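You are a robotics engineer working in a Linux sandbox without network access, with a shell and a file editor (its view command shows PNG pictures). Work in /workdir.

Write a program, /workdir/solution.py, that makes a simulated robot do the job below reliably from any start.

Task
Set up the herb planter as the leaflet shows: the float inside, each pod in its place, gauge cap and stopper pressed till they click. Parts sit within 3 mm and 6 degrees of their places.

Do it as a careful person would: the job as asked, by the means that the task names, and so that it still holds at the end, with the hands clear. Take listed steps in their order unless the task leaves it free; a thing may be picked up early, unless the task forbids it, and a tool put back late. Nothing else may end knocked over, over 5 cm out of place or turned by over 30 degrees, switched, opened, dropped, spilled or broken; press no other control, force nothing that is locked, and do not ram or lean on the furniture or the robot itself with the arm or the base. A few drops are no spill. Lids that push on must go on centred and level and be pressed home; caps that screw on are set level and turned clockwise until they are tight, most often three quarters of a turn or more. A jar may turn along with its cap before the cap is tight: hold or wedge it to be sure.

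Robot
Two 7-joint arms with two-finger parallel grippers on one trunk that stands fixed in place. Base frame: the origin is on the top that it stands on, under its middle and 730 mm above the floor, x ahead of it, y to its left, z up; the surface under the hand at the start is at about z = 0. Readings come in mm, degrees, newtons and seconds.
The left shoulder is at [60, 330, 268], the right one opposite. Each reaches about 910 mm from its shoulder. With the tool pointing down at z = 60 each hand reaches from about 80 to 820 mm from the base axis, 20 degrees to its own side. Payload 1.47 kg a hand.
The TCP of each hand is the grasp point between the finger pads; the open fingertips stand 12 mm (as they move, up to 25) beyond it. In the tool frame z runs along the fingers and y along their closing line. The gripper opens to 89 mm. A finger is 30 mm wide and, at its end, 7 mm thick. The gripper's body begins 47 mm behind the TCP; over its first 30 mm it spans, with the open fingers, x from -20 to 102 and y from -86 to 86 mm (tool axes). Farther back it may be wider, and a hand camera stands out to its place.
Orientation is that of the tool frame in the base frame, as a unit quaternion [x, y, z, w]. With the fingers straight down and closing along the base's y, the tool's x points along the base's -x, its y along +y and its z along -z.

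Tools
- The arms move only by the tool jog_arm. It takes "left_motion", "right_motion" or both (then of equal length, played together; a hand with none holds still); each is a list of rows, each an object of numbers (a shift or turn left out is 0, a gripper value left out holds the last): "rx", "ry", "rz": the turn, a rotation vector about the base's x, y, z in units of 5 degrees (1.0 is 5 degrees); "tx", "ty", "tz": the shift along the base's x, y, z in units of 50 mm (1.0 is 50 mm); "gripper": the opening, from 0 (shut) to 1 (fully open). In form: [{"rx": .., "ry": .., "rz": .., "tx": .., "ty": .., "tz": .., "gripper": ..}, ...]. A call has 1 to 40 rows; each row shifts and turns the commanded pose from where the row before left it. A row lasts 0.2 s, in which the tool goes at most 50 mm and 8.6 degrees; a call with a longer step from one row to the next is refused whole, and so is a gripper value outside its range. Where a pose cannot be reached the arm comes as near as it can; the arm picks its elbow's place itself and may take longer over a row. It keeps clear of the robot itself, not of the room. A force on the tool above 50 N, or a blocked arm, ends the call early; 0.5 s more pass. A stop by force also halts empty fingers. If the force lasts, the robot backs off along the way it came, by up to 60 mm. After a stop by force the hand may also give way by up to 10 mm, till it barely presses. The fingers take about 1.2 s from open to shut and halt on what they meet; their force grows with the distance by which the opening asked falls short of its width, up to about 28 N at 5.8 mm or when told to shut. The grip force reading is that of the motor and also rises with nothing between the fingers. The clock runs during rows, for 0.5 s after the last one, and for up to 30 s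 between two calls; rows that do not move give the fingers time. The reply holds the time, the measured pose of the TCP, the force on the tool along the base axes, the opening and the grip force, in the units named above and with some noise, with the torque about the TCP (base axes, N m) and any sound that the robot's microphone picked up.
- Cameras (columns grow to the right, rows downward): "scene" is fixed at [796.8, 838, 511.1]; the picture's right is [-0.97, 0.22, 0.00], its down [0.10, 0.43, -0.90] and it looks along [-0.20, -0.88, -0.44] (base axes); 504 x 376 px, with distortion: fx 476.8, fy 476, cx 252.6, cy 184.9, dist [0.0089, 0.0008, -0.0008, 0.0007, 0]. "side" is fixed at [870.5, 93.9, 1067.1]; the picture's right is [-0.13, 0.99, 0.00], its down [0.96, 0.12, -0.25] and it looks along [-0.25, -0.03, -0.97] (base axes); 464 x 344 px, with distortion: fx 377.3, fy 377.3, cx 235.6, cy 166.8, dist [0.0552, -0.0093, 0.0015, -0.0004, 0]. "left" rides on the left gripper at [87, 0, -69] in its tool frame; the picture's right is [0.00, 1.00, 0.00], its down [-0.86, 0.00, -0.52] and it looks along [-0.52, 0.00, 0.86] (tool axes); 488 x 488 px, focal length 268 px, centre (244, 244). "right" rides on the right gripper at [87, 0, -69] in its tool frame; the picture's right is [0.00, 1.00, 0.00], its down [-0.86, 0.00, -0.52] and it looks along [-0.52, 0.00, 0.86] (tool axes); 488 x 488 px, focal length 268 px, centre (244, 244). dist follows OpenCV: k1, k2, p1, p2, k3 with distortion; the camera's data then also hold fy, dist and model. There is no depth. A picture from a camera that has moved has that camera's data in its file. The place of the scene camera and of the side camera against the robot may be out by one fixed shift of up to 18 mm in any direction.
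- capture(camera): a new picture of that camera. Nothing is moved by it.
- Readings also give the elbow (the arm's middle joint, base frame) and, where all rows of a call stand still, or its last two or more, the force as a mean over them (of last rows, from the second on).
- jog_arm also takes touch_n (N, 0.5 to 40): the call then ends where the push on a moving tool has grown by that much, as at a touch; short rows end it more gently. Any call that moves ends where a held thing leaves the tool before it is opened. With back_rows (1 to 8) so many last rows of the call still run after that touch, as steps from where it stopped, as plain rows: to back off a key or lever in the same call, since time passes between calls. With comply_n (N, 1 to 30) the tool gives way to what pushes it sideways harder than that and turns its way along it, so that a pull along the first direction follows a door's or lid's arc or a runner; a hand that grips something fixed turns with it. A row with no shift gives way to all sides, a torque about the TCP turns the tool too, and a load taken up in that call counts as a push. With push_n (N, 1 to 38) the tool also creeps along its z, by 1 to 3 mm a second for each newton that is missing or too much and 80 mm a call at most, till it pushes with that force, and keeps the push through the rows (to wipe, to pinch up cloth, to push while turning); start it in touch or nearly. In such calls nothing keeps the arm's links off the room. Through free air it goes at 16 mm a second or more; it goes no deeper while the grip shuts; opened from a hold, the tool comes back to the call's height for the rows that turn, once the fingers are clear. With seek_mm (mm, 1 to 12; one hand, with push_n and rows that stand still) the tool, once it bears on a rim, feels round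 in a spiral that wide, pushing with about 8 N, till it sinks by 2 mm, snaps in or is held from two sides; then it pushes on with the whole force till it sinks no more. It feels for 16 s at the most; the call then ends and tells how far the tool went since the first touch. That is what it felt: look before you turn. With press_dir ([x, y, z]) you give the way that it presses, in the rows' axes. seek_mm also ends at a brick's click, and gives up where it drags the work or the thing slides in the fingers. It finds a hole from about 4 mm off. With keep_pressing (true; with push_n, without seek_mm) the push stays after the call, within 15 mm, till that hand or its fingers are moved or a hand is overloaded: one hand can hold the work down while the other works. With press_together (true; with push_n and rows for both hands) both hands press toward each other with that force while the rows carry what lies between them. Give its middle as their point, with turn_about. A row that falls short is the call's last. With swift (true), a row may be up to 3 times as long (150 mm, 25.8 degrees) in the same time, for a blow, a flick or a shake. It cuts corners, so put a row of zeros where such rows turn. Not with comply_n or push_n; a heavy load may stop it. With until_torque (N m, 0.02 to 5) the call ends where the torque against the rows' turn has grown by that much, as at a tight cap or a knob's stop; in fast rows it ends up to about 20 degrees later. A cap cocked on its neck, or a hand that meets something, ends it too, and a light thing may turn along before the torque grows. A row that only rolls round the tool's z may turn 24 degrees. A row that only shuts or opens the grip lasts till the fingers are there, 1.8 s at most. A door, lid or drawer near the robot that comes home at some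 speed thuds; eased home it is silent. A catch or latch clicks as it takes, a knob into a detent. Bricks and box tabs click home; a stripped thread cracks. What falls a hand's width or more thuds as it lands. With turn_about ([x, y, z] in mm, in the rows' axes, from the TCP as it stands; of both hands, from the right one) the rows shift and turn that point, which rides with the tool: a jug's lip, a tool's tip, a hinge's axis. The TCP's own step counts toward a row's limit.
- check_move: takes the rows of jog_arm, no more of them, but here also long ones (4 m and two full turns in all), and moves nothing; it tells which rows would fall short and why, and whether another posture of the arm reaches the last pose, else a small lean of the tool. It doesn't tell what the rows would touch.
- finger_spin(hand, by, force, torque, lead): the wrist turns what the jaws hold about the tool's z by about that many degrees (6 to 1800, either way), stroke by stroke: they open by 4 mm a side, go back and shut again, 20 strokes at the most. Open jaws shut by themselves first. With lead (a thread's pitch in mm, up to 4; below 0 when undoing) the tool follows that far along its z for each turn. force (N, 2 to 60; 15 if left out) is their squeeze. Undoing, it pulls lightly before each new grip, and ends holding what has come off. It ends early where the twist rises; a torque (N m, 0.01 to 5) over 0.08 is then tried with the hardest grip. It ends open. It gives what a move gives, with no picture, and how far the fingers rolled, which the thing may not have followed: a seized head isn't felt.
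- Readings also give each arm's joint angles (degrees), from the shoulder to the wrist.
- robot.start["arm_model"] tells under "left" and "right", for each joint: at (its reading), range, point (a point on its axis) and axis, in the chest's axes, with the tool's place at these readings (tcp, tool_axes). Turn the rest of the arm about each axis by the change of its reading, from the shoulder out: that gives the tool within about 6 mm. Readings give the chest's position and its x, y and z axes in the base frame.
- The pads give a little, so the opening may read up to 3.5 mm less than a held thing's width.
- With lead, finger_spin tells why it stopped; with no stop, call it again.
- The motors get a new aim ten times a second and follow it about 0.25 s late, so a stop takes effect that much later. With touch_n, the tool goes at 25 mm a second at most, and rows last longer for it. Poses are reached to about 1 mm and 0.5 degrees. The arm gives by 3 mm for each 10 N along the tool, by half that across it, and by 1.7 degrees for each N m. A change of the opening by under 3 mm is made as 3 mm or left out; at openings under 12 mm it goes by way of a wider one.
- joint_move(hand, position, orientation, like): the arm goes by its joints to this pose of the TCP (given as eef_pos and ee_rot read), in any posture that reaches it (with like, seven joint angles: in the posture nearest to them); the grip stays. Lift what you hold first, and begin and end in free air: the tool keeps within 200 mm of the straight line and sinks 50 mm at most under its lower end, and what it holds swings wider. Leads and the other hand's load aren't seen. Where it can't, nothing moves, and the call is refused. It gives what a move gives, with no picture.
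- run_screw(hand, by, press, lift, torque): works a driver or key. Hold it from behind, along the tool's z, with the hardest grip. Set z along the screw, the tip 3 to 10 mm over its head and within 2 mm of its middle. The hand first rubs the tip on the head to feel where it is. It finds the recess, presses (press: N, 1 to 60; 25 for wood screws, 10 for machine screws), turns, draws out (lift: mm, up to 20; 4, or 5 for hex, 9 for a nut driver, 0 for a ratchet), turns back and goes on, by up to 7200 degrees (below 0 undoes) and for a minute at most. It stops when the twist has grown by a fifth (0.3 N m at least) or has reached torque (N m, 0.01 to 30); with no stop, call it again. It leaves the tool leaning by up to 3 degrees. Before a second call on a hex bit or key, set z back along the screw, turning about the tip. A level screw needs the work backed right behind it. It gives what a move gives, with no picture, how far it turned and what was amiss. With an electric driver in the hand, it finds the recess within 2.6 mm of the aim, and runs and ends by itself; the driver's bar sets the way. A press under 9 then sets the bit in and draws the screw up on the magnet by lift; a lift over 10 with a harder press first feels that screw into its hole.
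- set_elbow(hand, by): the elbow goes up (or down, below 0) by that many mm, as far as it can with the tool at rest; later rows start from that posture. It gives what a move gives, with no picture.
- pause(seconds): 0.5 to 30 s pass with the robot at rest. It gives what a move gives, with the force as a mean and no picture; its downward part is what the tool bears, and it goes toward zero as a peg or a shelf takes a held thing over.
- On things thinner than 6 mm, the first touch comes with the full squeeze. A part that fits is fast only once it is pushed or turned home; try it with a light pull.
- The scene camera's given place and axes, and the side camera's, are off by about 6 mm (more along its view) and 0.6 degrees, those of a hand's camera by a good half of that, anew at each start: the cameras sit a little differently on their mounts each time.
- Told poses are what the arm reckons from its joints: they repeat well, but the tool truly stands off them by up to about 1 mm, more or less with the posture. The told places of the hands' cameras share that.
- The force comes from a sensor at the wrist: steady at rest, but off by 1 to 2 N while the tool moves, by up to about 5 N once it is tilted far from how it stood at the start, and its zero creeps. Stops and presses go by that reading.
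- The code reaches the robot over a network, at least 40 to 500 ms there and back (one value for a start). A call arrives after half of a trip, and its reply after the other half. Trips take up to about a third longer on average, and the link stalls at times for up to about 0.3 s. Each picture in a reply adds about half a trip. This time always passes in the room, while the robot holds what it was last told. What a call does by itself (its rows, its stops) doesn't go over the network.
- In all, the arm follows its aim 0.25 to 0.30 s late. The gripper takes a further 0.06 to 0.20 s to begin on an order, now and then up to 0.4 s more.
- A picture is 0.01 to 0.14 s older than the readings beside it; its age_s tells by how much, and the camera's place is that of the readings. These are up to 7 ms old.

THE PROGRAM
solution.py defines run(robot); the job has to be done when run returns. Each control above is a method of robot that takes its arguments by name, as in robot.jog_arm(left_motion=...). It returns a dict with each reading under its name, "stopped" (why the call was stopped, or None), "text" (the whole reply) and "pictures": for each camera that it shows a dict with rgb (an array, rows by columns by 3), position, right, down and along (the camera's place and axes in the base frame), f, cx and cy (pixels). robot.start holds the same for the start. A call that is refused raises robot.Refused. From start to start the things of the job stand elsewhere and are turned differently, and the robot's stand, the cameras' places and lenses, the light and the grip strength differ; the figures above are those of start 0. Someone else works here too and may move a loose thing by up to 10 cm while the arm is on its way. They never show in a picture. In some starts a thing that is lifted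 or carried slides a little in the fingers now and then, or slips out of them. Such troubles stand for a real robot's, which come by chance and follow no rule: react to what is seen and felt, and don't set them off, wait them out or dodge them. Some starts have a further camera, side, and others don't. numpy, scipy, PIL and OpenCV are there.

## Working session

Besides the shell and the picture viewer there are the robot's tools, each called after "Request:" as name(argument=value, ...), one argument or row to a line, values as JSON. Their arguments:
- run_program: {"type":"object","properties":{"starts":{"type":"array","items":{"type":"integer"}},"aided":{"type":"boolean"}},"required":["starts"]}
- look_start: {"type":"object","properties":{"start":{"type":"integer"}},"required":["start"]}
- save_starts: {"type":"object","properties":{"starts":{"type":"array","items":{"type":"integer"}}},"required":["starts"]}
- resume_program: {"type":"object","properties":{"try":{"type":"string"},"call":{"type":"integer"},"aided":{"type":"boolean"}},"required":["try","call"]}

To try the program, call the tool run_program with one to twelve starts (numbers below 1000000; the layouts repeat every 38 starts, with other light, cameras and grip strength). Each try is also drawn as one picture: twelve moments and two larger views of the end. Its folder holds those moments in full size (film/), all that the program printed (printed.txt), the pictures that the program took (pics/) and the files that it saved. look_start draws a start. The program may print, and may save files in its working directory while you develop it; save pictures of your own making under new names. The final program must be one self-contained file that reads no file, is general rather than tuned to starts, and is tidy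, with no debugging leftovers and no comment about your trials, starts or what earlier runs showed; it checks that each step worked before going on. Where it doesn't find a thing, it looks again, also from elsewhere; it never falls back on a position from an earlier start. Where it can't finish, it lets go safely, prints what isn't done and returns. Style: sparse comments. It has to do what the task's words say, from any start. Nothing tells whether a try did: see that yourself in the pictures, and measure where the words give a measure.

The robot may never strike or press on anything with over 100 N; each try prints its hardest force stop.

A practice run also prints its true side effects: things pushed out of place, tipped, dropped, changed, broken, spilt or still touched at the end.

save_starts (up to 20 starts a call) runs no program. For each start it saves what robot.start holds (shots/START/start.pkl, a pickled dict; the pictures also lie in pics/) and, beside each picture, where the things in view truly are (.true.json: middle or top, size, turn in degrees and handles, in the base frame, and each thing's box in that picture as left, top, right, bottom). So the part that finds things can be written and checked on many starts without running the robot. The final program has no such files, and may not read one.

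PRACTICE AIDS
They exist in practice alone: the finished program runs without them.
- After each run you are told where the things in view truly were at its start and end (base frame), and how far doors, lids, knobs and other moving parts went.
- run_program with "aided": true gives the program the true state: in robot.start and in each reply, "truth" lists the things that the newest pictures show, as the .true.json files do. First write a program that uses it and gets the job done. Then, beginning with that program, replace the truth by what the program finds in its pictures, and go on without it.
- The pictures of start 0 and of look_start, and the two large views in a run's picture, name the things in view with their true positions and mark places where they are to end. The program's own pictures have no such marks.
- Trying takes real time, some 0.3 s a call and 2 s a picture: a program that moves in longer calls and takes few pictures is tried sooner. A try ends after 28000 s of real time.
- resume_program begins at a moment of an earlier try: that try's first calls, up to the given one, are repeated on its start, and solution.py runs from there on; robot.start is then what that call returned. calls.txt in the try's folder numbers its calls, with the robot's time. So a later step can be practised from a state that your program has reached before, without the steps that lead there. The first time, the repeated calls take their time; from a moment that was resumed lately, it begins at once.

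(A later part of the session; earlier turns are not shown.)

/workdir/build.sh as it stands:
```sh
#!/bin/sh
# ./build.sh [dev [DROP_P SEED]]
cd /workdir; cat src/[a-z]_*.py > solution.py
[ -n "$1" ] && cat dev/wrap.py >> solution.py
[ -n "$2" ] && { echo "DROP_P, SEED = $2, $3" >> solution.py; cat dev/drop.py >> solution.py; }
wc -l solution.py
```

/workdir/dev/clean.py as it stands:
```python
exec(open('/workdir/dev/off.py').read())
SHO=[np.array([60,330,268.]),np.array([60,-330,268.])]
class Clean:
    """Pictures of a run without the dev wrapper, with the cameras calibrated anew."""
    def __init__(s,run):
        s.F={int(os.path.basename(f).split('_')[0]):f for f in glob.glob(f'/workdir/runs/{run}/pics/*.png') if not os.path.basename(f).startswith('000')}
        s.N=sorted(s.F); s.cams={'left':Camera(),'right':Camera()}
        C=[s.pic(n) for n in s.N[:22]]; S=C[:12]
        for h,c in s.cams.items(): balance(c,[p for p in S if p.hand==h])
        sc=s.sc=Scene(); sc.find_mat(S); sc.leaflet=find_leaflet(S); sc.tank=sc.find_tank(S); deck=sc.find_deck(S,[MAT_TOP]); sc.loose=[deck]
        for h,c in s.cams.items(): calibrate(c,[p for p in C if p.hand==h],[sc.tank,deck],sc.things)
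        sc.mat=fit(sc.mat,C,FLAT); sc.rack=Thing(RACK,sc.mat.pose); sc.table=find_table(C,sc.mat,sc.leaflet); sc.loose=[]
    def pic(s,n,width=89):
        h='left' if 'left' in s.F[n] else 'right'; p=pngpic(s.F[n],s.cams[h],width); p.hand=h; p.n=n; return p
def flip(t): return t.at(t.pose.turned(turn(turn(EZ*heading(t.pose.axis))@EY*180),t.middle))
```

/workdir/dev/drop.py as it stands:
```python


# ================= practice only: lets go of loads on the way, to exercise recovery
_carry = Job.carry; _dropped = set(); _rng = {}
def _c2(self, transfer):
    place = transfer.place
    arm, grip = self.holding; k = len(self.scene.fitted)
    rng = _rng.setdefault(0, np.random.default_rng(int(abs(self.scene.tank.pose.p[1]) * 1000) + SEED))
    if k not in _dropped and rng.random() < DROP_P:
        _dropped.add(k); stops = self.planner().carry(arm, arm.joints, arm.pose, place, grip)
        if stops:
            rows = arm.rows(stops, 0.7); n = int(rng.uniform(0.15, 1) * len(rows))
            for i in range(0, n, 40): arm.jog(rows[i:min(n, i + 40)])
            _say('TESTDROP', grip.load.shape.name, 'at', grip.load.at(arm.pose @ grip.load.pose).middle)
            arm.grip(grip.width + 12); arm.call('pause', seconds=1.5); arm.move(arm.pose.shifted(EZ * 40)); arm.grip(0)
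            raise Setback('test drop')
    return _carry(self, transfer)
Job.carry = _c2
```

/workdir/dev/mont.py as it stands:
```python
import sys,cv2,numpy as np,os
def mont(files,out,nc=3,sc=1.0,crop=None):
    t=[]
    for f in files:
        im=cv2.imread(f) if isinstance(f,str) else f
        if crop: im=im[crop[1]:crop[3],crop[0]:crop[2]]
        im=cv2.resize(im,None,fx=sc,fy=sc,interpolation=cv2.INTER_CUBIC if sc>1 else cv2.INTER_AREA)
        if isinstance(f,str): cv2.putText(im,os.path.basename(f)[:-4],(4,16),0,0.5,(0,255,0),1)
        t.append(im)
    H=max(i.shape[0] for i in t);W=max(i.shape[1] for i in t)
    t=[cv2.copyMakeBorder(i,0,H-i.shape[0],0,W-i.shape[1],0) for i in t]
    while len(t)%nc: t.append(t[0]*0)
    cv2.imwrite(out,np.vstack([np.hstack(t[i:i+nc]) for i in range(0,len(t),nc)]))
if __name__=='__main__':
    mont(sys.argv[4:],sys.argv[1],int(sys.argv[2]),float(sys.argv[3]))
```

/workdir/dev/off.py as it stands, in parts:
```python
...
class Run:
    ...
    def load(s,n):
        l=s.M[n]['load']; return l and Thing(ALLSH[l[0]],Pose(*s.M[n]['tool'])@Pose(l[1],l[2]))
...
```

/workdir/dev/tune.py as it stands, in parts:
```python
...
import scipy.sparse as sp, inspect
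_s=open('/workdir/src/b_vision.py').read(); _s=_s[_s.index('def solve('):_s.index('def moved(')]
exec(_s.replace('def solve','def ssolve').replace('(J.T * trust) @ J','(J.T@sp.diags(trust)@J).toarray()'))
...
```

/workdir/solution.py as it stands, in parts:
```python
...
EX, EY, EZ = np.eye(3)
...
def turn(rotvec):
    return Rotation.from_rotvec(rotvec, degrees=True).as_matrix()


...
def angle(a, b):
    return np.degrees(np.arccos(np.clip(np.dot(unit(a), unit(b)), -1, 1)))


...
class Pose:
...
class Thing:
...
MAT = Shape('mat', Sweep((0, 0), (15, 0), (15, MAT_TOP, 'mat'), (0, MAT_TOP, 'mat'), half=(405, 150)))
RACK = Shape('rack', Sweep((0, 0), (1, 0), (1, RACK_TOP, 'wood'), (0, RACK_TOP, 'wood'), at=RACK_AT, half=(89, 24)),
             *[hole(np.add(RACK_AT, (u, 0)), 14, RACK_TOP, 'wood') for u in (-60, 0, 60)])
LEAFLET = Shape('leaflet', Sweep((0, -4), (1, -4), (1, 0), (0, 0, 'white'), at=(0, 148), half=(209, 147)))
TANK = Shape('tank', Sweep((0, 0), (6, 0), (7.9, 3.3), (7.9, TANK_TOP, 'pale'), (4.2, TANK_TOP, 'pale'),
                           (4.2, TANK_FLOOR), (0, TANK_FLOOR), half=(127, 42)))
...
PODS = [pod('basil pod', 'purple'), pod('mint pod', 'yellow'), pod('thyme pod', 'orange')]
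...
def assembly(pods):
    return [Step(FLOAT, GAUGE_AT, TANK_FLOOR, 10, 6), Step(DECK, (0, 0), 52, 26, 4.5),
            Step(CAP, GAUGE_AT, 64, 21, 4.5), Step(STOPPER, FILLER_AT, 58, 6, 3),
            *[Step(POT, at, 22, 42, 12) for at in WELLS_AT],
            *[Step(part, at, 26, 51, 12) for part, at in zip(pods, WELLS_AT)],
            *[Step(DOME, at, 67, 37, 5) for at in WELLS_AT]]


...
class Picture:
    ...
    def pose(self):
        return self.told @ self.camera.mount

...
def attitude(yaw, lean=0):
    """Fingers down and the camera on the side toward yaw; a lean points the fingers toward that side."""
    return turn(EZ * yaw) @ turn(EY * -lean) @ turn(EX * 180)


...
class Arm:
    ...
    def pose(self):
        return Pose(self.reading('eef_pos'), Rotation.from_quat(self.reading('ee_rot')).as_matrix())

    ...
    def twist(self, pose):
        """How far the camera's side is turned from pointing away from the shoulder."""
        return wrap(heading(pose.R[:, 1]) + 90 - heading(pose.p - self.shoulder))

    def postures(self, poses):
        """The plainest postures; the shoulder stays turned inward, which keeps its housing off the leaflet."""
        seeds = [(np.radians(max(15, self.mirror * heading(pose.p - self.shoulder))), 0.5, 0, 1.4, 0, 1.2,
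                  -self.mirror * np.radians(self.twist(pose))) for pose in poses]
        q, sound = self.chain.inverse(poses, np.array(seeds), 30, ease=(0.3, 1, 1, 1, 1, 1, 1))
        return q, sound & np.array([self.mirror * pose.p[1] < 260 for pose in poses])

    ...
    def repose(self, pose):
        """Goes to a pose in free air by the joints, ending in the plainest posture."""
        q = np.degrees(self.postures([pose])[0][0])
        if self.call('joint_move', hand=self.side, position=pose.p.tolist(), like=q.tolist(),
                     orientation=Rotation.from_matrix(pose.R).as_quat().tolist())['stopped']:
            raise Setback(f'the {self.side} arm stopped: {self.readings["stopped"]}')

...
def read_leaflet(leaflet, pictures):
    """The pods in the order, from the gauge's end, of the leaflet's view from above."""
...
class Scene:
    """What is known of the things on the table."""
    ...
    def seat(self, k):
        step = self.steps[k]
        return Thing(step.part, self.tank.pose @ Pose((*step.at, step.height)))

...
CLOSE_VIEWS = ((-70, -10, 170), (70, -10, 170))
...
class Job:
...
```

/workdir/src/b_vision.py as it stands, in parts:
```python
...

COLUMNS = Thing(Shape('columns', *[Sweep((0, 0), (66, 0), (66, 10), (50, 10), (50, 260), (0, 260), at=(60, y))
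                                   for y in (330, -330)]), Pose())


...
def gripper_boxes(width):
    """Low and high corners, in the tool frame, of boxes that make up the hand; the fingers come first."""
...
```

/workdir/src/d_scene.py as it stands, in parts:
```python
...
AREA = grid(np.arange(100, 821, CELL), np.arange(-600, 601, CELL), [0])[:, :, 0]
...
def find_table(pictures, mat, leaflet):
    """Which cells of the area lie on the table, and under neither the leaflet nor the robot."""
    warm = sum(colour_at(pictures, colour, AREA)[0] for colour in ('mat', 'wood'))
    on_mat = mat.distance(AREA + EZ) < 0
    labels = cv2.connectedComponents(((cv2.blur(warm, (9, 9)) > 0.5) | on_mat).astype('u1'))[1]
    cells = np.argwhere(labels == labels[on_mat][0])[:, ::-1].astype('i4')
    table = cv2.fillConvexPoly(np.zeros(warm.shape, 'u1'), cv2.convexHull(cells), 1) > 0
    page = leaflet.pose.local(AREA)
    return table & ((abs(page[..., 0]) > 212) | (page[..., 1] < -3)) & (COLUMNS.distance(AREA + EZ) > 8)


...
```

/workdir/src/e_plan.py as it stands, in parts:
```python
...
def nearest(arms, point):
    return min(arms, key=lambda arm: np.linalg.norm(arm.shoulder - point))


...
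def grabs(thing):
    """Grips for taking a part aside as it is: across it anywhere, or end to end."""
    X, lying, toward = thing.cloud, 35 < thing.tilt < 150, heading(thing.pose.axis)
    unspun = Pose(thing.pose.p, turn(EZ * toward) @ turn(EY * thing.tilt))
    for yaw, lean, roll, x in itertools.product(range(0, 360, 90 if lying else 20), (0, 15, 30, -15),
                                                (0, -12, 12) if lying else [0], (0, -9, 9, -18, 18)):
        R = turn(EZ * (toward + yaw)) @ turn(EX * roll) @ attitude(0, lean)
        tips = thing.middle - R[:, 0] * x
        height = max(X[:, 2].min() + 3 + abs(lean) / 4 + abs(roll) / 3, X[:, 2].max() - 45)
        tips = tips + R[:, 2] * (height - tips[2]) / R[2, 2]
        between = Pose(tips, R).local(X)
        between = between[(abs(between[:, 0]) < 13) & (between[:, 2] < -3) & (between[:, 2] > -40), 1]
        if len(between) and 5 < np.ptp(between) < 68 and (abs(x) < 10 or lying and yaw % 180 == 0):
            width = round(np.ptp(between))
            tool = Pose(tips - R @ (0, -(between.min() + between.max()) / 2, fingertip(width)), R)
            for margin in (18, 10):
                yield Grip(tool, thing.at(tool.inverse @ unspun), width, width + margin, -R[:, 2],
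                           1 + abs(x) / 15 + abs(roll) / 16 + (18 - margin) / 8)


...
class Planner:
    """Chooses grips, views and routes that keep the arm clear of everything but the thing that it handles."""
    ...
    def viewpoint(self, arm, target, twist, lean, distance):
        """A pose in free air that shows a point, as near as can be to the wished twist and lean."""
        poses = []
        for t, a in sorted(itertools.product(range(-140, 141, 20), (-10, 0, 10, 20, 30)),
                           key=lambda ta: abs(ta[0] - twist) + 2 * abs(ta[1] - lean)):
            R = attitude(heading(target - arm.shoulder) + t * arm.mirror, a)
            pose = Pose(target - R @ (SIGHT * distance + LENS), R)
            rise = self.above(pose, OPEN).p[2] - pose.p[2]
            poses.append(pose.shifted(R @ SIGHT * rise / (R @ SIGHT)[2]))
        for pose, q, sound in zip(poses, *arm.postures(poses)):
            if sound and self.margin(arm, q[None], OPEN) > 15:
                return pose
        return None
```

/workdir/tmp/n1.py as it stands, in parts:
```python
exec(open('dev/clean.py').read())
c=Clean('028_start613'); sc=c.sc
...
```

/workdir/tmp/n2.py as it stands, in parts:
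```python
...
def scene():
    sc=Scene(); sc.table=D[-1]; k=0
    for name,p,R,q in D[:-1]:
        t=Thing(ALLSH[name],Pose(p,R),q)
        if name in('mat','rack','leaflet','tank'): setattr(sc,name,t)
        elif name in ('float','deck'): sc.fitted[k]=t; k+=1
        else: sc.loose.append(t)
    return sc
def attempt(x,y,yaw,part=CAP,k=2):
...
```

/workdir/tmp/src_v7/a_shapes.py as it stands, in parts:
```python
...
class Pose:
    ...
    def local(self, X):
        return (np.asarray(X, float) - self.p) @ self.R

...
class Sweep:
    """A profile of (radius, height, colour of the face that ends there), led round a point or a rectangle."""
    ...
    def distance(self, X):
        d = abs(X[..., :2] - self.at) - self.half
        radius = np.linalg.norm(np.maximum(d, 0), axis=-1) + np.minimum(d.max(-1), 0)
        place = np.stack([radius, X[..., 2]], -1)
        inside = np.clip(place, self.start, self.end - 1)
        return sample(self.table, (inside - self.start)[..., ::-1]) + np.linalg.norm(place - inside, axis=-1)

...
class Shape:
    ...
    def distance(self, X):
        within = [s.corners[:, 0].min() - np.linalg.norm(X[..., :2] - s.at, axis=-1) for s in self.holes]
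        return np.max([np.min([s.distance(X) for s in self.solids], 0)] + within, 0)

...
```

```bash
cd /workdir && sed -i 's/itertools.product(range(-140, 141, 20), (-10, 0, 10, 20, 30))/itertools.product(range(-140, 141, 20), (-25, -10, 0, 10, 20, 30))/' src/e_plan.py && cat > tmp/n4.py <<'E'
__name__='x'; exec(open('tmp/n2.py').read())
sc=scene()
for x,y in ((158,277),(130,260),(110,250),(140,330),(150,-300),(300,0),(330,200)):
    t=np.array([x,y,13.]); a=nearest(arms,t); V=[Planner(sc).viewpoint(a,t,*w) for w in CLOSE_VIEWS]
    print(x,y,*['-' if v is None else '%.0f/%.0f %s q%s'%(a.twist(v),angle(v.axis,-EZ),v.p.round(),np.degrees(a.postures([v])[0][0]).round()) for v in V],sep='  ')
E
python tmp/n4.py
cat > tmp/n5.py <<'E'
exec(open('dev/clean.py').read())
run=sys.argv[1]; c=Clean(run); sc=c.sc; P=[c.pic(n) for n in c.N[:22]]
pods=read_leaflet(sc.leaflet,P)
pickle.dump(dict(cams={h:(k.mount.p,k.mount.R,k.cast) for h,k in c.cams.items()},things={n:(getattr(sc,n).pose.p,getattr(sc,n).pose.R) for n in ('mat','leaflet','tank')},table=sc.table,pods=[PODS.index(p) for p in pods]),open(f'/workdir/tmp/bear_{run}.pkl','wb'))
E
python tmp/n5.py 028_start613
cat > dev/res.py <<'E'


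# ================= practice only: takes the bearings of an earlier try
def _gb(self):
    d = pickle.load(open(BEAR, 'rb')); sc = self.scene = Scene()
    for arm in self.arms:
        p, R, arm.camera.cast = d['cams'][arm.side]; arm.camera.mount = Pose(p, R)
    sc.mat, sc.leaflet, sc.tank = (Thing(s, Pose(*d['things'][s.name]), 1) for s in (MAT, LEAFLET, TANK))
    sc.rack, sc.table, sc.steps = Thing(RACK, sc.mat.pose), d['table'], assembly([PODS[k] for k in d['pods']])
    sc.fitted = {k: sc.seat(k) for k in range(DONE)}; self.clicked = {2, 3} & set(sc.fitted)
    self.oriented = self.upset = True
Job.get_bearings = _gb
_init0 = Job.__init__
def _init1(self, robot):
    if 'arm_model' not in robot.start: robot.start['arm_model'] = pickle.load(open('/workdir/shots/5/start.pkl', 'rb'))['arm_model']
    _init0(self, robot)
Job.__init__ = _init1
E
./build.sh dev; echo "BEAR, DONE = '/workdir/tmp/bear_028_start613.pkl', 2" >> solution.py; cat dev/res.py >> solution.py
```

```text
158  277  56/25 [192. 320. 144.] q[ 10. -59. -31. 171.  -7.  82.  51.]  -118/30 [182. 350. 145.] q[   5.  -69.  -48.  170.  -18.   87. -115.]
130  260  53/25 [175. 292. 144.] q[ 15. -58. -21. 172.  -2.  84.  42.]  -126/20 [174. 291. 143.] q[  16.  -66.  -19.  174.   -3.   85. -135.]
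110  250  52/25 [161. 271. 144.] q[ 27. -59. -21. 172.  -2.  85.  41.]  -127/20 [160. 270. 143.] q[  28.  -67.  -19.  174.   -4.   86. -135.]
140  330  36/25 [168. 378. 144.] q[  6. -70. -47. 168. -23.  92.  55.]  -24/25 [182. 294. 144.] q[ 18. -47.   9. 167.  -1.  83. -17.]
150  -300  -52/25 [ 176. -349.  144.] q[  7. -70. -42. 171. -18.  89.  59.]  52/25 [ 142. -245.  144.] q[ 50. -59.  21. 172.   2.  85. -41.]
300  0  -78/10 [311.  -5. 141.] q[ 51.  -2.  -3. 135.  12.  51.  66.]  0/10 [307.  10. 141.] q[ 54.   4.  -0. 125.  -0.  60.   0.]
330  200  78/10 [337. 210. 141.] q[ 23. -24.  -5. 155.   9.  52.  66.]  -58/10 [331. 188. 141.] q[ 28. -21.   4. 152.  -8.  55. -48.]
1849 solution.py
```

Request:
resume_program(
  try="028_start613",
  call=164,
)

```text
start 613: the program ran to its end; ended at 829 s after 354 calls; force stops 0; side effects: none; picture: runs/029_start613/film.png
truly, at the start (base frame, mm): level float middle [665.0, 29.0, 48.0], turned 25.0 degrees; green planter deck middle [645.0, -190.0, 18.0], turned 90.0 degrees; black net pot middle [527.0, -295.0, 36.0], turned -73.0 degrees; purple basil pod middle [544.0, 386.0, 47.0], turned 86.0 degrees; clear dome middle [634.0, 93.0, 34.0], turned 6.0 degrees; black net pot middle [550.0, -210.0, 36.0], turned 168.0 degrees; yellow mint pod middle [357.0, 169.0, 16.0], turned 119.0 degrees; clear dome middle [536.0, 303.0, 34.0], turned -100.0 degrees; black net pot middle [495.0, -129.0, 36.0], turned 90.0 degrees; orange thyme pod middle [604.0, 257.0, 47.0], turned 23.0 degrees; clear dome middle [604.0, 467.0, 34.0], turned -94.0 degrees; gauge cap middle [668.0, 177.0, 21.0], turned -112.0 degrees; blue filler stopper middle [730.0, 120.0, 19.0], turned 102.0 degrees; white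 planter tank middle [495.0, 75.0, 38.0], turned 90.0 degrees; herb planter leaflet middle [229.0, -22.0, 133.0], turned 103.0 degrees; brown potting mat middle [585.0, 75.0, 12.0], turned 90.0 degrees
truly, at the end (base frame, mm): level float middle [472.0, -33.0, 53.0], turned -45.0 degrees; green planter deck middle [495.0, 76.0, 70.0], turned 90.0 degrees; black net pot middle [527.0, -295.0, 36.0], turned -73.0 degrees; purple basil pod middle [544.0, 386.0, 47.0], turned 86.0 degrees; clear dome middle [634.0, 93.0, 34.0], turned 6.0 degrees; black net pot middle [550.0, -210.0, 36.0], turned 168.0 degrees; yellow mint pod middle [357.0, 169.0, 16.0], turned 119.0 degrees; clear dome middle [536.0, 303.0, 34.0], turned -100.0 degrees; black net pot middle [495.0, -129.0, 36.0], turned 90.0 degrees; orange thyme pod middle [604.0, 257.0, 47.0], turned 23.0 degrees; clear dome middle [604.0, 467.0, 34.0], turned -94.0 degrees; gauge cap middle [158.0, 276.0, 13.0], turned -82.0 degrees; blue filler stopper middle [730.0, 120.0, 19.0], turned 102.0 degrees
Trying again: joint_move was refused: it found no way there; nothing moved
Trying again: joint_move was refused: it found no way there; nothing moved
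Trying again: joint_move was refused: it found no way there; nothing moved
Trying again: the left arm fell short
Trying again: the left arm fell short
Trying again: the left arm fell short
Trying again: the left arm fell short
Trying again: the left arm fell short
Trying again: joint_move was refused: it found no way there; nothing moved
Trying again: joint_move was refused: it found no way there; nothing moved
Not done: gauge cap not in place, stopper not in place, net pot not in place, net pot not in place, net pot not in place, basil pod not in place, mint pod not in place, thyme pod not in place, dome not in place, dome not in place, dome not in place
```

```bash
cd /workdir; grep -v "^       " runs/029_start613/trace.txt | cut -c1-220 | head -70; grep "gauge" runs/029_start613/trace.txt | head -5; python - <<'E'
import pickle,numpy as np
np.set_printoptions(precision=1,suppress=True,linewidth=200)
for m in pickle.load(open('runs/029_start613/moves.pkl','rb')):
    if np.linalg.norm(m[3]-m[4])>2: print(*m)
E
```

```text
   0 recover
  27     planter q0.72 d [-0.8  1.1  0. ] 0.13 
  27 stock 
  27 == step 2 gauge cap t=326 real 335 cpu 37
  32 SETBACK joint_move was refused: it found no way there; nothing moved
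  32 recover
  57     planter q0.74 d [ 0.1 -0.2  0. ] -0.01 
  57 stock 
  57 == step 2 gauge cap t=392 real 390 cpu 42
  62 SETBACK joint_move was refused: it found no way there; nothing moved
  62 recover
  87     planter q0.71 d [ 0.1 -0.1 -0. ] -0.00 
  87 stock 
  87 == step 2 gauge cap t=428 real 427 cpu 46
  92 SETBACK joint_move was refused: it found no way there; nothing moved
  92 recover
 117     planter q0.72 d [ 0.  0. -0.] 0.04 
 117 stock 
 117 == step 2 gauge cap t=463 real 465 cpu 53
 123 take gauge cap@[158.5 276.8  12.7] t90 q0.41  left lean 31->31 twist -143->-61 gap 10 to [ 612.4 -105.2   20.6] t90
 129 SETBACK the left arm fell short
 129 recover
 157     planter q0.72 d [-0.4  0.1  0. ] -0.01 
 157 stock 
 157 == step 2 gauge cap t=521 real 524 cpu 64
 163 take gauge cap@[158.3 276.8  12.7] t90 q0.40  left lean 31->31 twist -144->-61 gap 12 to [ 612.4 -105.2   20.6] t90
 169 SETBACK the left arm fell short
 169 recover
 197     planter q0.68 d [ 0.4 -0.  -0. ] -0.01 
 197 stock 
 197 == step 2 gauge cap t=578 real 585 cpu 78
 203 take gauge cap@[158.3 276.6  12.7] t90 q0.40  left lean 31->31 twist -144->-61 gap 12 to [ 612.4 -105.2   20.6] t90
 209 SETBACK the left arm fell short
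 209 recover
 237     planter q0.73 d [-0.2 -0.1 -0. ] 0.01 
 237 stock 
 237 == step 2 gauge cap t=640 real 653 cpu 92
 243 take gauge cap@[158.3 276.7  12.7] t90 q0.40  left lean 31->31 twist -143->-61 gap 11 to [ 612.4 -105.2   20.6] t90
 249 SETBACK the left arm fell short
 249 recover
 277     planter q0.72 d [ 0.2 -0.  -0. ] -0.03 
 277 stock 
 277 == step 2 gauge cap t=704 real 725 cpu 107
 283 take gauge cap@[158.2 276.8  12.7] t90 q0.38  left lean 31->31 twist -143->-61 gap 10 to [ 612.4 -105.2   20.6] t90
 289 SETBACK the left arm fell short
 289 recover
 317     planter q0.69 d [ 0.1 -0.  -0. ] 0.07 
 317 stock 
 317 == step 2 gauge cap t=770 real 798 cpu 123
 322 SETBACK joint_move was refused: it found no way there; nothing moved
 322 recover
 347     planter q0.72 d [-0.3  0.2  0. ] -0.09 
 347 stock 
 347 == step 2 gauge cap t=809 real 844 cpu 133
 352 SETBACK joint_move was refused: it found no way there; nothing moved
 354 end t=829 real 858 cpu 134
       gauge cap@[158.3 273.8  12.7] t90 q0.29  
  27 == step 2 gauge cap t=326 real 335 cpu 37
       gauge cap@[158.3 273.8  12.7] t90 q0.29  
  57 == step 2 gauge cap t=392 real 390 cpu 42
       gauge cap@[158.3 273.8  12.7] t90 q0.29  
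```

View /workdir/runs/029_start613/film.png

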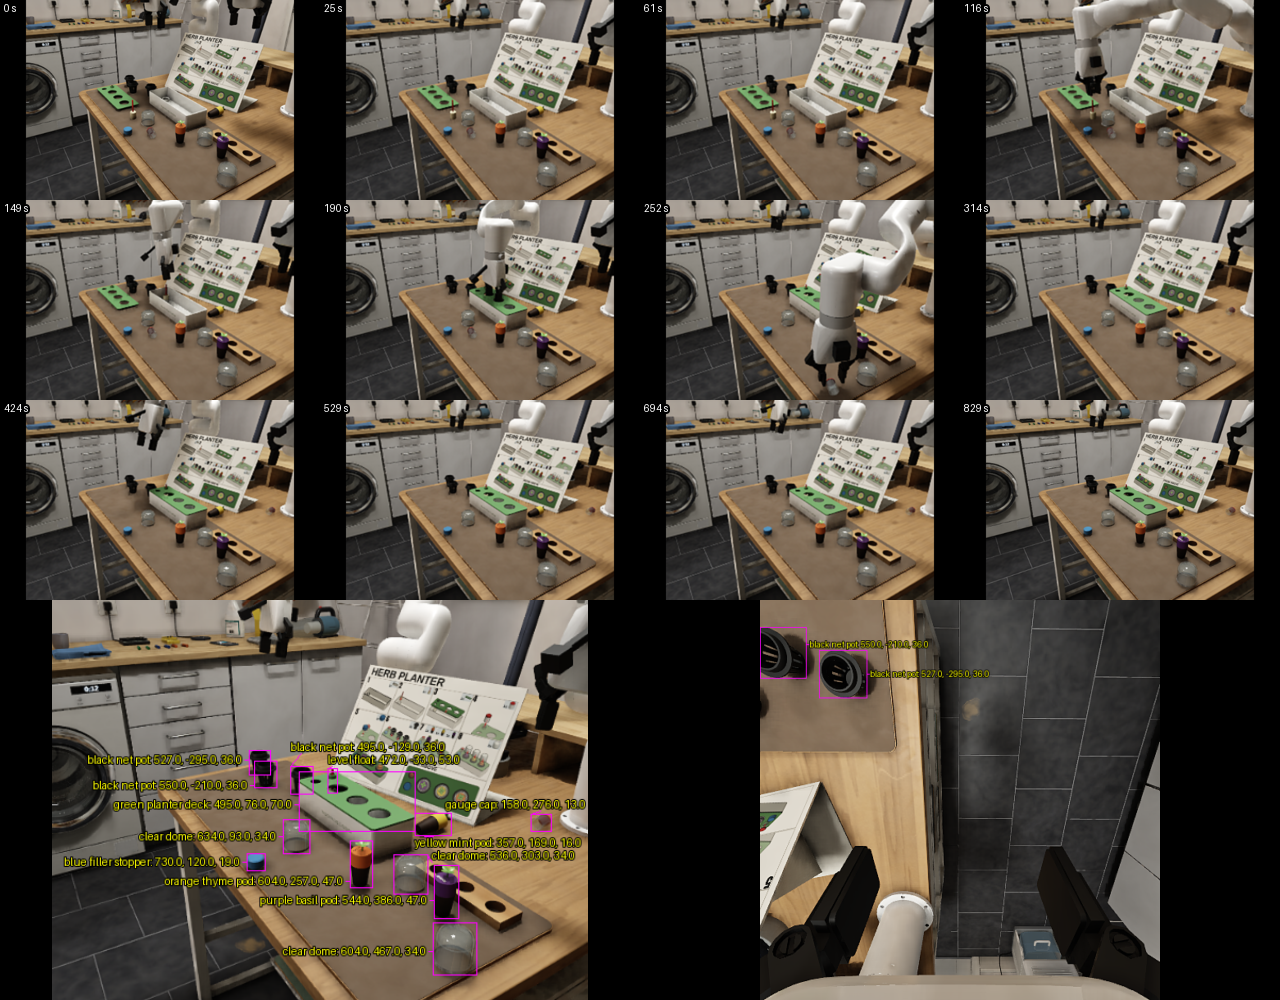

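```bash
cd /workdir && ./build.sh >/dev/null && cat >> solution.py <<'E'

import pickle
def run(robot):
    if 'arm_model' not in robot.start: robot.start['arm_model'] = pickle.load(open('/workdir/shots/5/start.pkl', 'rb'))['arm_model']
    job = Job(robot); arm = job.arms[0]; out = []; f = open('probe.txt', 'w')
    for tw in (0, 70, 140):
        start = Pose((330, 330, 260), attitude(tw)); arm.repose(start)
        for r, z, lean in itertools.product((90, 110, 130, 150, 175, 200), (12, 150), (0, 15, 30, 45)):
            end = Pose((60 + r, 330, z), turn(EY * lean) @ attitude(tw))
            rows = arm.rows([Pose((330, 330, z), end.R), end], 1.0)
            rep = robot.check_move(left_motion=rows[:40])
            q, sound = arm.postures([end])
            print(tw, r, z, lean, len(rows), sound[0], np.degrees(q[0]).round(), rep['text'].replace('\n', ' | ')[:400], file=f, flush=True)
E
```

```text
(no output)
```

Request:
resume_program(
  try="028_start613",
  call=164,
)

```text
start 613: the program ran to its end; ended at 319 s after 147 calls; force stops 0; side effects: none; picture: runs/030_start613/film.png
truly, at the start (base frame, mm): level float middle [665.0, 29.0, 48.0], turned 25.0 degrees; green planter deck middle [645.0, -190.0, 18.0], turned 90.0 degrees; black net pot middle [527.0, -295.0, 36.0], turned -73.0 degrees; purple basil pod middle [544.0, 386.0, 47.0], turned 86.0 degrees; clear dome middle [634.0, 93.0, 34.0], turned 6.0 degrees; black net pot middle [550.0, -210.0, 36.0], turned 168.0 degrees; yellow mint pod middle [357.0, 169.0, 16.0], turned 119.0 degrees; clear dome middle [536.0, 303.0, 34.0], turned -100.0 degrees; black net pot middle [495.0, -129.0, 36.0], turned 90.0 degrees; orange thyme pod middle [604.0, 257.0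, 47.0], turned 23.0 degrees; clear dome middle [604.0, 467.0, 34.0], turned -94.0 degrees; gauge cap middle [668.0, 177.0, 21.0], turned -112.0 degrees; blue filler stopper middle [730.0, 120.0, 19.0], turned 102.0 degrees; white planter tank middle [495.0, 75.0, 38.0], turned 90.0 degrees; herb planter leaflet middle [229.0, -22.0, 133.0], turned 103.0 degrees; brown potting mat middle [585.0, 75.0, 12.0], turned 90.0 degrees
truly, at the end (base frame, mm): level float middle [472.0, -33.0, 53.0], turned -45.0 degrees; green planter deck middle [495.0, 76.0, 70.0], turned 90.0 degrees; black net pot middle [527.0, -295.0, 36.0], turned -73.0 degrees; purple basil pod middle [544.0, 386.0, 47.0], turned 86.0 degrees; clear dome middle [634.0, 93.0, 34.0], turned 6.0 degrees; black net pot middle [550.0, -210.0, 36.0], turned 168.0 degrees; yellow mint pod middle [357.0, 169.0, 16.0], turned 119.0 degrees; clear dome middle [536.0, 303.0, 34.0], turned -100.0 degrees; black net pot middle [495.0, -129.0, 36.0], turned 90.0 degrees; orange thyme pod middle [604.0, 257.0, 47.0], turned 23.0 degrees; clear dome middle [604.0, 467.0, 34.0], turned -94.0 degrees; gauge cap middle [158.0, 276.0, 13.0], turned -82.0 degrees; blue filler stopper middle [730.0, 120.0, 19.0], turned 102.0 degrees; white planter tank middle [495.0, 75.0, 38.0], turned 90.0 degrees; herb planter leaflet middle [229.0, -22.0, 133.0], turned 103.0 degrees; brown potting mat middle [585.0, 75.0, 12.0], turned 90.0 degrees
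```

```bash
cd /workdir && sed -n '1p;2p;5p;20p' runs/030_start613/probe.txt; python - <<'E'
import re
for l in open('/workdir/runs/030_start613/probe.txt'):
    m=re.match(r'(\S+) (\S+) (\S+) (\S+) (\S+) (\S+) (\[.*?\]) (.*)',l); t=m[8]
    if int(m[2])<=175 and m[1]!='70': print(*m.groups()[:4],m[6][0],m[7].replace('.',''),re.sub(r'[a-z]{3,}',lambda w:w[0][:3],t)[:70])
E
```

```text
0 90 12 0 13 False [  3. -82. -86. 197. -90.  83.  20.] left hand would fall short: row 10, 11, 12 (row 10: the arm would meet the robot's body; short by 33.0 mm and 0.0 degrees; no clear posture reaches the last pose from here; it does with the tool turned by [0.0, 30.0, 0.0] degrees about the base axes)
0 90 12 15 13 False [  6. -48. -22. 192. -23.  52.  10.] left hand would fall short: row 12 (row 12: the arm would meet the robot's body; short by 36.0 mm and 0.0 degrees; no clear posture reaches the last pose from here; it does with the tool turned by [-10.0, 11.0, 3.0] degrees about the base axes)
0 90 150 0 10 False [  12. -108.   -9.  182.   -9.  107.   12.] left hand would fall short: row 8, 9 (row 8: the arm would meet the robot's body; short by 3.0 mm and 0.0 degrees; no clear posture reaches the last pose from here; it does with the tool turned by [-21.0, 21.0, 0.0] degrees about the base axes)
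0 130 12 45 12 True [ 14.   7. -13. 158.   2.  60.  -2.] every row is in reach
0 90 12 0 F [  3 -82 -86 197 -90  83  20] lef han wou fal sho: row 10, 11, 12 (row 10: the arm wou mee the rob's
0 90 12 15 F [  6 -48 -22 192 -23  52  10] lef han wou fal sho: row 12 (row 12: the arm wou mee the rob's bod; sh
0 90 12 30 F [ 13 -18 -16 178  -7  49   5] eve row is in rea
0 90 12 45 T [ 14   2 -13 166   1  57  -1] eve row is in rea
0 90 150 0 F [  12 -108   -9  182   -9  107   12] lef han wou fal sho: row 8, 9 (row 8: the arm wou mee the rob's bod; s
0 90 150 15 T [ 13 -77 -12 175  -9  96  12] lef han wou fal sho: row 9 (row 9: the arm wou mee the rob's bod; sho 
0 90 150 30 T [ 13 -51 -13 168  -7  92   9] eve row is in rea
0 90 150 45 T [ 13 -30 -14 161  -4  93   6] eve row is in rea
0 110 12 0 F [ -0 -80 -88 198 -91  81  18] lef han wou fal sho: row 10, 11 (row 10: joi 4 at its end (1 is at the
0 110 12 15 F [  9 -36 -21 187 -20  44  10] eve row is in rea
0 110 12 30 T [ 13 -13 -15 174  -5  48   4] eve row is in rea
0 110 12 45 T [ 14   5 -13 162   1  58  -1] eve row is in rea
0 110 150 0 F [ 12 -99 -11 181 -11  98  12] lef han wou fal sho: row 8 (row 8: the arm wou mee the rob's bod; sho 
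0 110 150 15 T [ 13 -69 -12 173  -9  90  11] eve row is in rea
0 110 150 30 T [ 13 -45 -13 165  -6  89   8] eve row is in rea
0 110 150 45 T [ 13 -25 -14 157  -3  92   5] eve row is in rea
0 130 12 0 F [ -3 -77 -14 201 -17  57   3] lef han wou fal sho: row 10, 11 (row 10: joi 4 at its end (1 is at the
0 130 12 15 F [ 11 -28 -19 183 -15  40   9] eve row is in rea
0 130 12 30 T [ 13  -9 -15 171  -3  48   2] eve row is in rea
0 130 12 45 T [ 14   7 -13 158   2  60  -2] eve row is in rea
0 130 150 0 F [ 12 -89 -12 180 -12  89  12] eve row is in rea
0 130 150 15 T [ 13 -61 -13 171  -9  85  10] eve row is in rea
0 130 150 30 T [ 13 -39 -13 162  -6  86   7] eve row is in rea
0 130 150 45 T [ 14 -20 -13 154  -3  91   4] eve row is in rea
0 150 12 0 F [  2 -44 -21 193 -28  32  11] lef han wou fal sho: row 10 (row 10: joi 4 at its end (1 is at the sho
0 150 12 15 F [ 12 -22 -17 180 -12  37   7] eve row is in rea
0 150 12 30 T [ 14  -5 -14 167  -2  48   1] eve row is in rea
0 150 12 45 T [ 14  10 -13 154   2  61  -2] eve row is in rea
0 150 150 0 F [ 12 -80 -12 178 -12  82  12] eve row is in rea
0 150 150 15 T [ 13 -54 -13 168  -9  80   9] eve row is in rea
0 150 150 30 T [ 13 -34 -13 159  -5  84   6] eve row is in rea
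0 150 150 45 T [ 14 -16 -13 150  -2  90   3] eve row is in rea
0 175 12 0 F [  7 -30 -20 187 -26  23  13] lef han wou fal sho: row 10 (row 10: the arm wou mee the rob's bod; sh
0 175 12 15 T [ 13 -16 -16 175  -8  36   5] eve row is in rea
0 175 12 30 T [ 14  -1 -14 162  -0  49   0] eve row is in rea
0 175 12 45 T [ 14  13 -13 149   3  63  -3] eve row is in rea
0 175 150 0 T [ 12 -69 -13 175 -13  73  11] eve row is in rea
0 175 150 15 T [ 13 -46 -13 165  -8  76   8] eve row is in rea
0 175 150 30 T [ 14 -27 -13 155  -4  82   5] eve row is in rea
0 175 150 45 T [ 14 -11 -13 145  -1  90   2] eve row is in rea
140 90 12 0 F [  4 -84 -87 197 -90  85 161] lef han wou fal sho: row 10, 11, 12 (row 10: the arm wou mee the rob's
140 90 12 15 F [  6 -48 -22 192 -23  52 150] lef han wou fal sho: row 12 (row 12: joi 4 at its end (1 is at the sho
140 90 12 30 F [ 13 -18 -16 178  -7  49 145] lef han wou fal sho: row 12 (row 12: the arm wou mee the rob's bod; sh
140 90 12 45 T [ 13   2 -13 166   1  57 140] lef han wou fal sho: row 13 (row 13: the arm wou mee the rob's bod; sh
140 90 150 0 F [  12 -108   -9  182   -9  107  152] lef han wou fal sho: row 8, 9 (row 8: the arm wou mee the rob's bod; s
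140 90 150 15 T [ 13 -77 -12 175  -9  96 152] lef han wou fal sho: row 9 (row 9: the arm wou mee the rob's bod; sho 
140 90 150 30 T [ 13 -51 -13 168  -6  92 149] lef han wou fal sho: row 11 (row 11: the arm wou mee the rob's bod; sh
140 90 150 45 T [ 13 -30 -14 161  -4  93 146] lef han wou fal sho: row 13 (row 13: the arm wou mee the rob's bod; sh
140 110 12 0 F [ -0 -80 -88 198 -91  81 158] lef han wou fal sho: row 9, 10, 11 (row 9: the arm wou mee the rob's b
140 110 12 15 F [  9 -36 -21 187 -20  44 150] lef han wou fal sho: row 11 (row 11: joi 4 at its end (1 is at the sho
140 110 12 30 T [ 13 -13 -15 174  -5  48 144] lef han wou fal sho: row 11 (row 11: the arm wou mee the rob's bod; sh
140 110 12 45 T [ 13   5 -13 162   1  58 139] lef han wou fal sho: row 12 (row 12: the arm wou mee the rob's bod; sh
140 110 150 0 F [ 12 -99 -11 181 -11  98 152] lef han wou fal sho: row 8 (row 8: the arm wou mee the rob's bod; sho 
140 110 150 15 T [ 13 -69 -12 173  -9  90 151] eve row is in rea
140 110 150 30 T [ 13 -45 -13 165  -6  89 148] eve row is in rea
140 110 150 45 T [ 13 -25 -13 157  -3  92 145] eve row is in rea
140 130 12 0 F [ -3 -77 -14 201 -17  57 143] lef han wou fal sho: row 10, 11 (row 10: the arm wou mee the rob's bod
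140 130 12 15 F [ 11 -28 -18 183 -15  40 149] eve row is in rea
140 130 12 30 T [ 13  -9 -15 171  -3  48 142] eve row is in rea
140 130 12 45 T [ 13   7 -13 158   2  60 138] eve row is in rea
140 130 150 0 F [ 12 -89 -12 180 -12  89 152] eve row is in rea
140 130 150 15 T [ 13 -61 -13 171  -9  85 150] eve row is in rea
140 130 150 30 T [ 13 -39 -13 162  -6  86 147] eve row is in rea
140 130 150 45 T [ 13 -20 -13 154  -3  91 144] eve row is in rea
140 150 12 0 F [  2 -44 -21 193 -28  32 151] lef han wou fal sho: row 9, 10 (row 9: the arm wou mee the rob's bod; 
140 150 12 15 F [ 12 -22 -17 180 -12  37 147] eve row is in rea
140 150 12 30 T [ 13  -5 -14 167  -2  48 141] eve row is in rea
140 150 12 45 T [ 13  10 -13 154   2  61 138] eve row is in rea
140 150 150 0 F [ 12 -80 -12 178 -12  82 152] eve row is in rea
140 150 150 15 T [ 13 -54 -13 168  -9  80 149] eve row is in rea
140 150 150 30 T [ 13 -34 -13 159  -5  84 146] eve row is in rea
140 150 150 45 T [ 13 -16 -13 150  -2  90 143] eve row is in rea
140 175 12 0 F [  7 -30 -20 187 -26  23 153] lef han wou fal sho: row 10 (row 10: the arm wou mee the rob's bod; sh
140 175 12 15 T [ 13 -16 -16 175  -8  36 145] eve row is in rea
140 175 12 30 T [ 14  -1 -14 162  -0  49 140] eve row is in rea
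140 175 12 45 T [ 13  13 -13 149   3  63 137] eve row is in rea
140 175 150 0 T [ 12 -69 -13 175 -13  73 151] eve row is in rea
140 175 150 15 T [ 13 -46 -13 165  -8  76 148] eve row is in rea
140 175 150 30 T [ 13 -27 -13 155  -4  82 145] eve row is in rea
140 175 150 45 T [ 13 -11 -13 145  -1  90 142] eve row is in rea
```

```bash
cd /workdir && cat > tmp/n6.py <<'E'
exec(open('dev/off.py').read())
import re
pl=Planner.__new__(Planner); out=[]
axis=np.c_[np.full(140,60.),np.full(140,330.),np.arange(140)*2.]
def gap(pose,w):
    b=gripper_boxes(w); X=pose.local(axis)[:,None]; o=np.sqrt((np.maximum(np.maximum(b[:,0]-X,X-b[:,1]),0)**2).sum(2)); i=np.unravel_index(o.argmin(),o.shape); return o.min(),i[1],axis[i[0],2]
for l in open('runs/030_start613/probe.txt'):
    m=re.match(r'(\S+) (\S+) (\S+) (\S+) (\S+) (\S+) (\[.*?\]) (.*)',l); tw,r,z,lean=map(int,m.groups()[:4])
    if m[6]=='True':
        end=Pose((60+r,330,z),turn(EY*lean)@attitude(tw)); g=gap(end,89); out.append((round(g[0]),'ok ' if 'every' in m[8] else 'BAD',tw,r,z,lean,int(g[1]),g[2]))
for o in sorted(out)[:42]: print(*o)
E
python tmp/n6.py
```

```text
30 BAD 70 90 150 15 9 218.0
37 BAD 70 90 150 30 3 176.0
44 BAD 70 90 12 45 1 42.0
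44 BAD 70 90 150 45 1 180.0
47 BAD 70 110 150 15 9 218.0
53 BAD 140 90 150 15 1 150.0
54 BAD 140 90 150 30 1 162.0
56 BAD 0 90 150 15 12 246.0
57 BAD 70 110 12 30 3 38.0
57 BAD 70 110 150 30 3 176.0
58 BAD 140 90 12 45 1 36.0
58 BAD 140 90 150 45 1 174.0
64 BAD 70 110 12 45 1 42.0
64 ok  70 110 150 45 1 180.0
66 ok  70 130 150 15 9 218.0
67 ok  140 110 150 15 14 234.0
72 BAD 140 110 12 30 1 24.0
72 ok  140 110 150 30 1 162.0
76 BAD 140 110 12 45 1 36.0
76 ok  0 110 150 15 12 246.0
76 ok  140 110 150 45 1 174.0
77 BAD 70 130 12 30 3 38.0
77 ok  70 130 150 30 3 176.0
81 ok  140 130 150 15 14 236.0
82 ok  0 90 150 30 12 252.0
84 ok  0 90 12 45 0 14.0
84 ok  0 90 150 45 0 152.0
84 ok  70 130 12 45 1 42.0
84 ok  70 130 150 45 1 180.0
85 ok  70 150 150 15 9 218.0
91 ok  140 130 12 30 1 24.0
91 ok  140 130 150 30 1 162.0
94 ok  70 175 150 0 9 200.0
95 ok  140 130 12 45 1 36.0
95 ok  140 130 150 45 1 174.0
96 ok  0 130 150 15 12 246.0
97 ok  70 150 12 30 3 38.0
97 ok  70 150 150 30 3 176.0
97 ok  140 150 150 15 14 236.0
101 ok  0 110 12 30 0 10.0
101 ok  0 110 12 45 1 14.0
101 ok  0 110 150 30 0 148.0
```

```bash
cd /workdir && python - <<'E'
def sub(p,*pairs):
    s=open(p).read()
    for a,b in pairs:
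        assert s.count(a)==1,(p,a,s.count(a)); s=s.replace(a,b)
    open(p,'w').write(s)
sub('src/b_vision.py',
('''COLUMNS = Thing(Shape('columns', *[Sweep((0, 0), (66, 0), (66, 10), (50, 10), (50, 260), (0, 260), at=(60, y))
                                   for y in (330, -330)]), Pose())
''','''# The columns under the shoulders, with the berth that the robot gives them.
COLUMNS = Thing(Shape('columns', *[Sweep((79, 0), (79, 260), (0, 260), at=(60, y)) for y in (330, -330)]), Pose())
'''.replace("Sweep((79, 0)","Sweep((0, 0), (79, 0)").replace("at=(60, y)) for y in (330, -330)]), Pose())","at=(60, y))\n                                   for y in (330, -330)]), Pose())")))
sub('src/d_scene.py',("(COLUMNS.distance(AREA + EZ) > 8)","(COLUMNS.distance(AREA + EZ) > 0)"))
E
sed -n 1,10p src/b_vision.py; python tmp/n4.py; cat > tmp/n7.py <<'E'
__name__='x'; exec(open('tmp/n2.py').read())
for x,y in ((143,275),(158,277),(200,300),(150,420)):
    print(x,y,*[attempt(x,y,yaw) for yaw in (-172,-90,8,45)],flush=True)
E
time python tmp/n7.py
```

```text
# ---------------------------------------------------------------- the robot's shape

# The columns under the shoulders, with the berth that the robot gives them.
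COLUMNS = Thing(Shape('columns', *[Sweep((0, 0), (79, 0), (79, 260), (0, 260), at=(60, y))
                                   for y in (330, -330)]), Pose())


def fingertip(width):
158  277  41/25 [205. 306. 144.] q[ 12. -46. -19. 166.  -1.  79.  33.]  -131/30 [206. 338. 145.] q[  10.  -47.  -35.  165.   -6.   81. -137.]
130  260  -146/30 [205. 280. 145.] q[  17.  -35.  -13.  162.    4.   81. -158.]  -146/30 [205. 280. 145.] q[  17.  -35.  -13.  162.    4.   81. -158.]
110  250  -  -
140  330  24/25 [183. 366. 144.] q[  9. -56. -36. 167. -16.  86.  37.]  -24/25 [182. 294. 144.] q[ 18. -47.   9. 167.  -1.  83. -17.]
150  -300  -25/25 [ 202. -320.  144.] q[ 12. -45. -19. 165.  -4.  81.  24.]  147/30 [ 208. -351.  145.] q[  10.  -42.  -33.  162.   -7.   82. -147.]
300  0  -78/10 [311.  -5. 141.] q[ 51.  -2.  -3. 135.  12.  51.  66.]  0/10 [307.  10. 141.] q[ 54.   4.  -0. 125.  -0.  60.   0.]
330  200  78/10 [337. 210. 141.] q[ 23. -24.  -5. 155.   9.  52.  66.]  -58/10 [331. 188. 141.] q[ 28. -21.   4. 152.  -8.  55. -48.]
143 275 v[41/25 -131/30]asidel32>r0>r45>r0 v[25/25 12/25]FAIL v[25/25 25/25]asidel32>l20>l59>l0 v[-146/30 -146/30]FAIL
158 277 v[42/25 -129/30]asidel30>l0>l45>l17 v[40/25 0/25]asidel32>l0>l45>l17 v[39/25 -146/30]asidel32>l20>l59>l0 v[40/25 -132/30]asidel32>l20>l59>l0
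200 300 v[56/10 -56/10]l20>l8>l52>l17 v[37/10 -37/10]asidel19>l0>l45>l17 v[37/10 -37/10]asidel32>l0>l59>l0 v[37/10 -37/10]l45>l17
150 420 v[37/10 -37/10]asidel20>l20>l59>l0 v[37/10 -37/10]asidel20>l20>l59>l0 v[41/25 -41/25]asidel19>l20>l52>l17 v[41/25 -41/25]asidel19>l20>l52>l17
real	1m59.680s
user	1m54.871s
sys	0m2.188s
```

```bash
cd /workdir && sed -i 's/range(0, 360, 90 if lying else 20), (0, 15, 30, -15),/range(0, 360, 90 if lying else 20), (0, 15, 30, 45, -15),/' src/e_plan.py && cat > tmp/n7.py <<'E'
__name__='x'; exec(open('tmp/n2.py').read())
for x,y in ((143,275),(130,250)):
    print(x,y,*[attempt(x,y,yaw) for yaw in (-172,-90,8,45)],flush=True)
E
time python tmp/n7.py; ./build.sh dev; echo "BEAR, DONE = '/workdir/tmp/bear_028_start613.pkl', 2" >> solution.py; cat dev/res.py >> solution.py
```

```text
143 275 v[41/25 -131/30]asidel46>r0>r45>r0 v[25/25 12/25]FAIL v[25/25 25/25]asidel32>l20>l59>l0 v[-146/30 -146/30]FAIL
130 250 v[41/25 -131/30]asider15>r20>r45>r0 v[-147/30 -147/30]FAIL v[- -]FAIL v[-132/30 -132/30]FAIL
1850 solution.py
real	0m42.345s
user	0m41.024s
sys	0m1.036s
```

```bash
cd /workdir && sed -i 's/(0, 15, 30, 45, -15),/(0, 15, 30, -15),/' src/e_plan.py && ./build.sh dev; echo "BEAR, DONE = '/workdir/tmp/bear_028_start613.pkl', 2" >> solution.py; cat dev/res.py >> solution.py; diff -r src tmp/src_v7
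```

```text
1850 solution.py
diff -r src/b_vision.py tmp/src_v7/b_vision.py
3,8c3
< # ---------------------------------------------------------------- the robot's shape
< 
< # The columns under the shoulders, with the berth that the robot gives them.
< COLUMNS = Thing(Shape('columns', *[Sweep((0, 0), (79, 0), (79, 260), (0, 260), at=(60, y))
<                                    for y in (330, -330)]), Pose())
< 
---
> # ---------------------------------------------------------------- the gripper's shape
diff -r src/c_arms.py tmp/src_v7/c_arms.py
98,99c98
<         return q, sound & np.array([self.mirror * pose.p[1] < 260 and pose.apply(-EZ * 200)[0] > self.shoulder[0]
<                                     for pose in poses])
---
>         return q, sound & np.array([self.mirror * pose.p[1] < 260 for pose in poses])
diff -r src/d_scene.py tmp/src_v7/d_scene.py
6,7c6
< AREA = grid(np.arange(100, 821, CELL), np.arange(-600, 601, CELL), [0])[:, :, 0]
< AHEAD = AREA[:, 0, 0] >= 220
---
> AREA = grid(np.arange(220, 821, CELL), np.arange(-600, 601, CELL), [0])[:, :, 0]
20c19
<     X = AREA[AHEAD][::2, ::2] + EZ * (foot + top)
---
>     X = AREA[::2, ::2] + EZ * (foot + top)
69c68
<     """Which cells of the area lie on the table, and under neither the leaflet nor the robot."""
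---
>     """Which cells of the area lie on the table and not under the leaflet."""
76c75
<     return table & ((abs(page[..., 0]) > 212) | (page[..., 1] < -3)) & (COLUMNS.distance(AREA + EZ) > 0)
---
>     return table & ((abs(page[..., 0]) > 212) | (page[..., 1] < -3))
diff -r src/e_plan.py tmp/src_v7/e_plan.py
91c91
<         self.clouds = [thing.cloud for thing in (*self.others, COLUMNS)]
---
>         self.clouds = [thing.cloud for thing in self.others]
132c132
<         """How near the links come to anything, and the hand and its load to what is tall."""
---
>         """How near the links come to anything, and the hand and its load to the leaflet."""
136,137c136,137
<             tall = [self.scene.leaflet.cloud, COLUMNS.cloud]
<             margins += [self.gaps(pose, width, tall).min() for pose in poses]
---
>             page = [self.scene.leaflet.cloud]
>             margins += [self.gaps(pose, width, page)[0] for pose in poses]
218c218
<         inland = (cv2.erode(self.scene.table.astype('u1'), square, iterations=2) > 0) & AHEAD[:, None]
---
>         inland = cv2.erode(self.scene.table.astype('u1'), square, iterations=2) > 0
265c265
<         for t, a in sorted(itertools.product(range(-140, 141, 20), (-25, -10, 0, 10, 20, 30)),
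---
>         for t, a in sorted(itertools.product(range(-140, 141, 20), (-10, 0, 10, 20, 30)),
```

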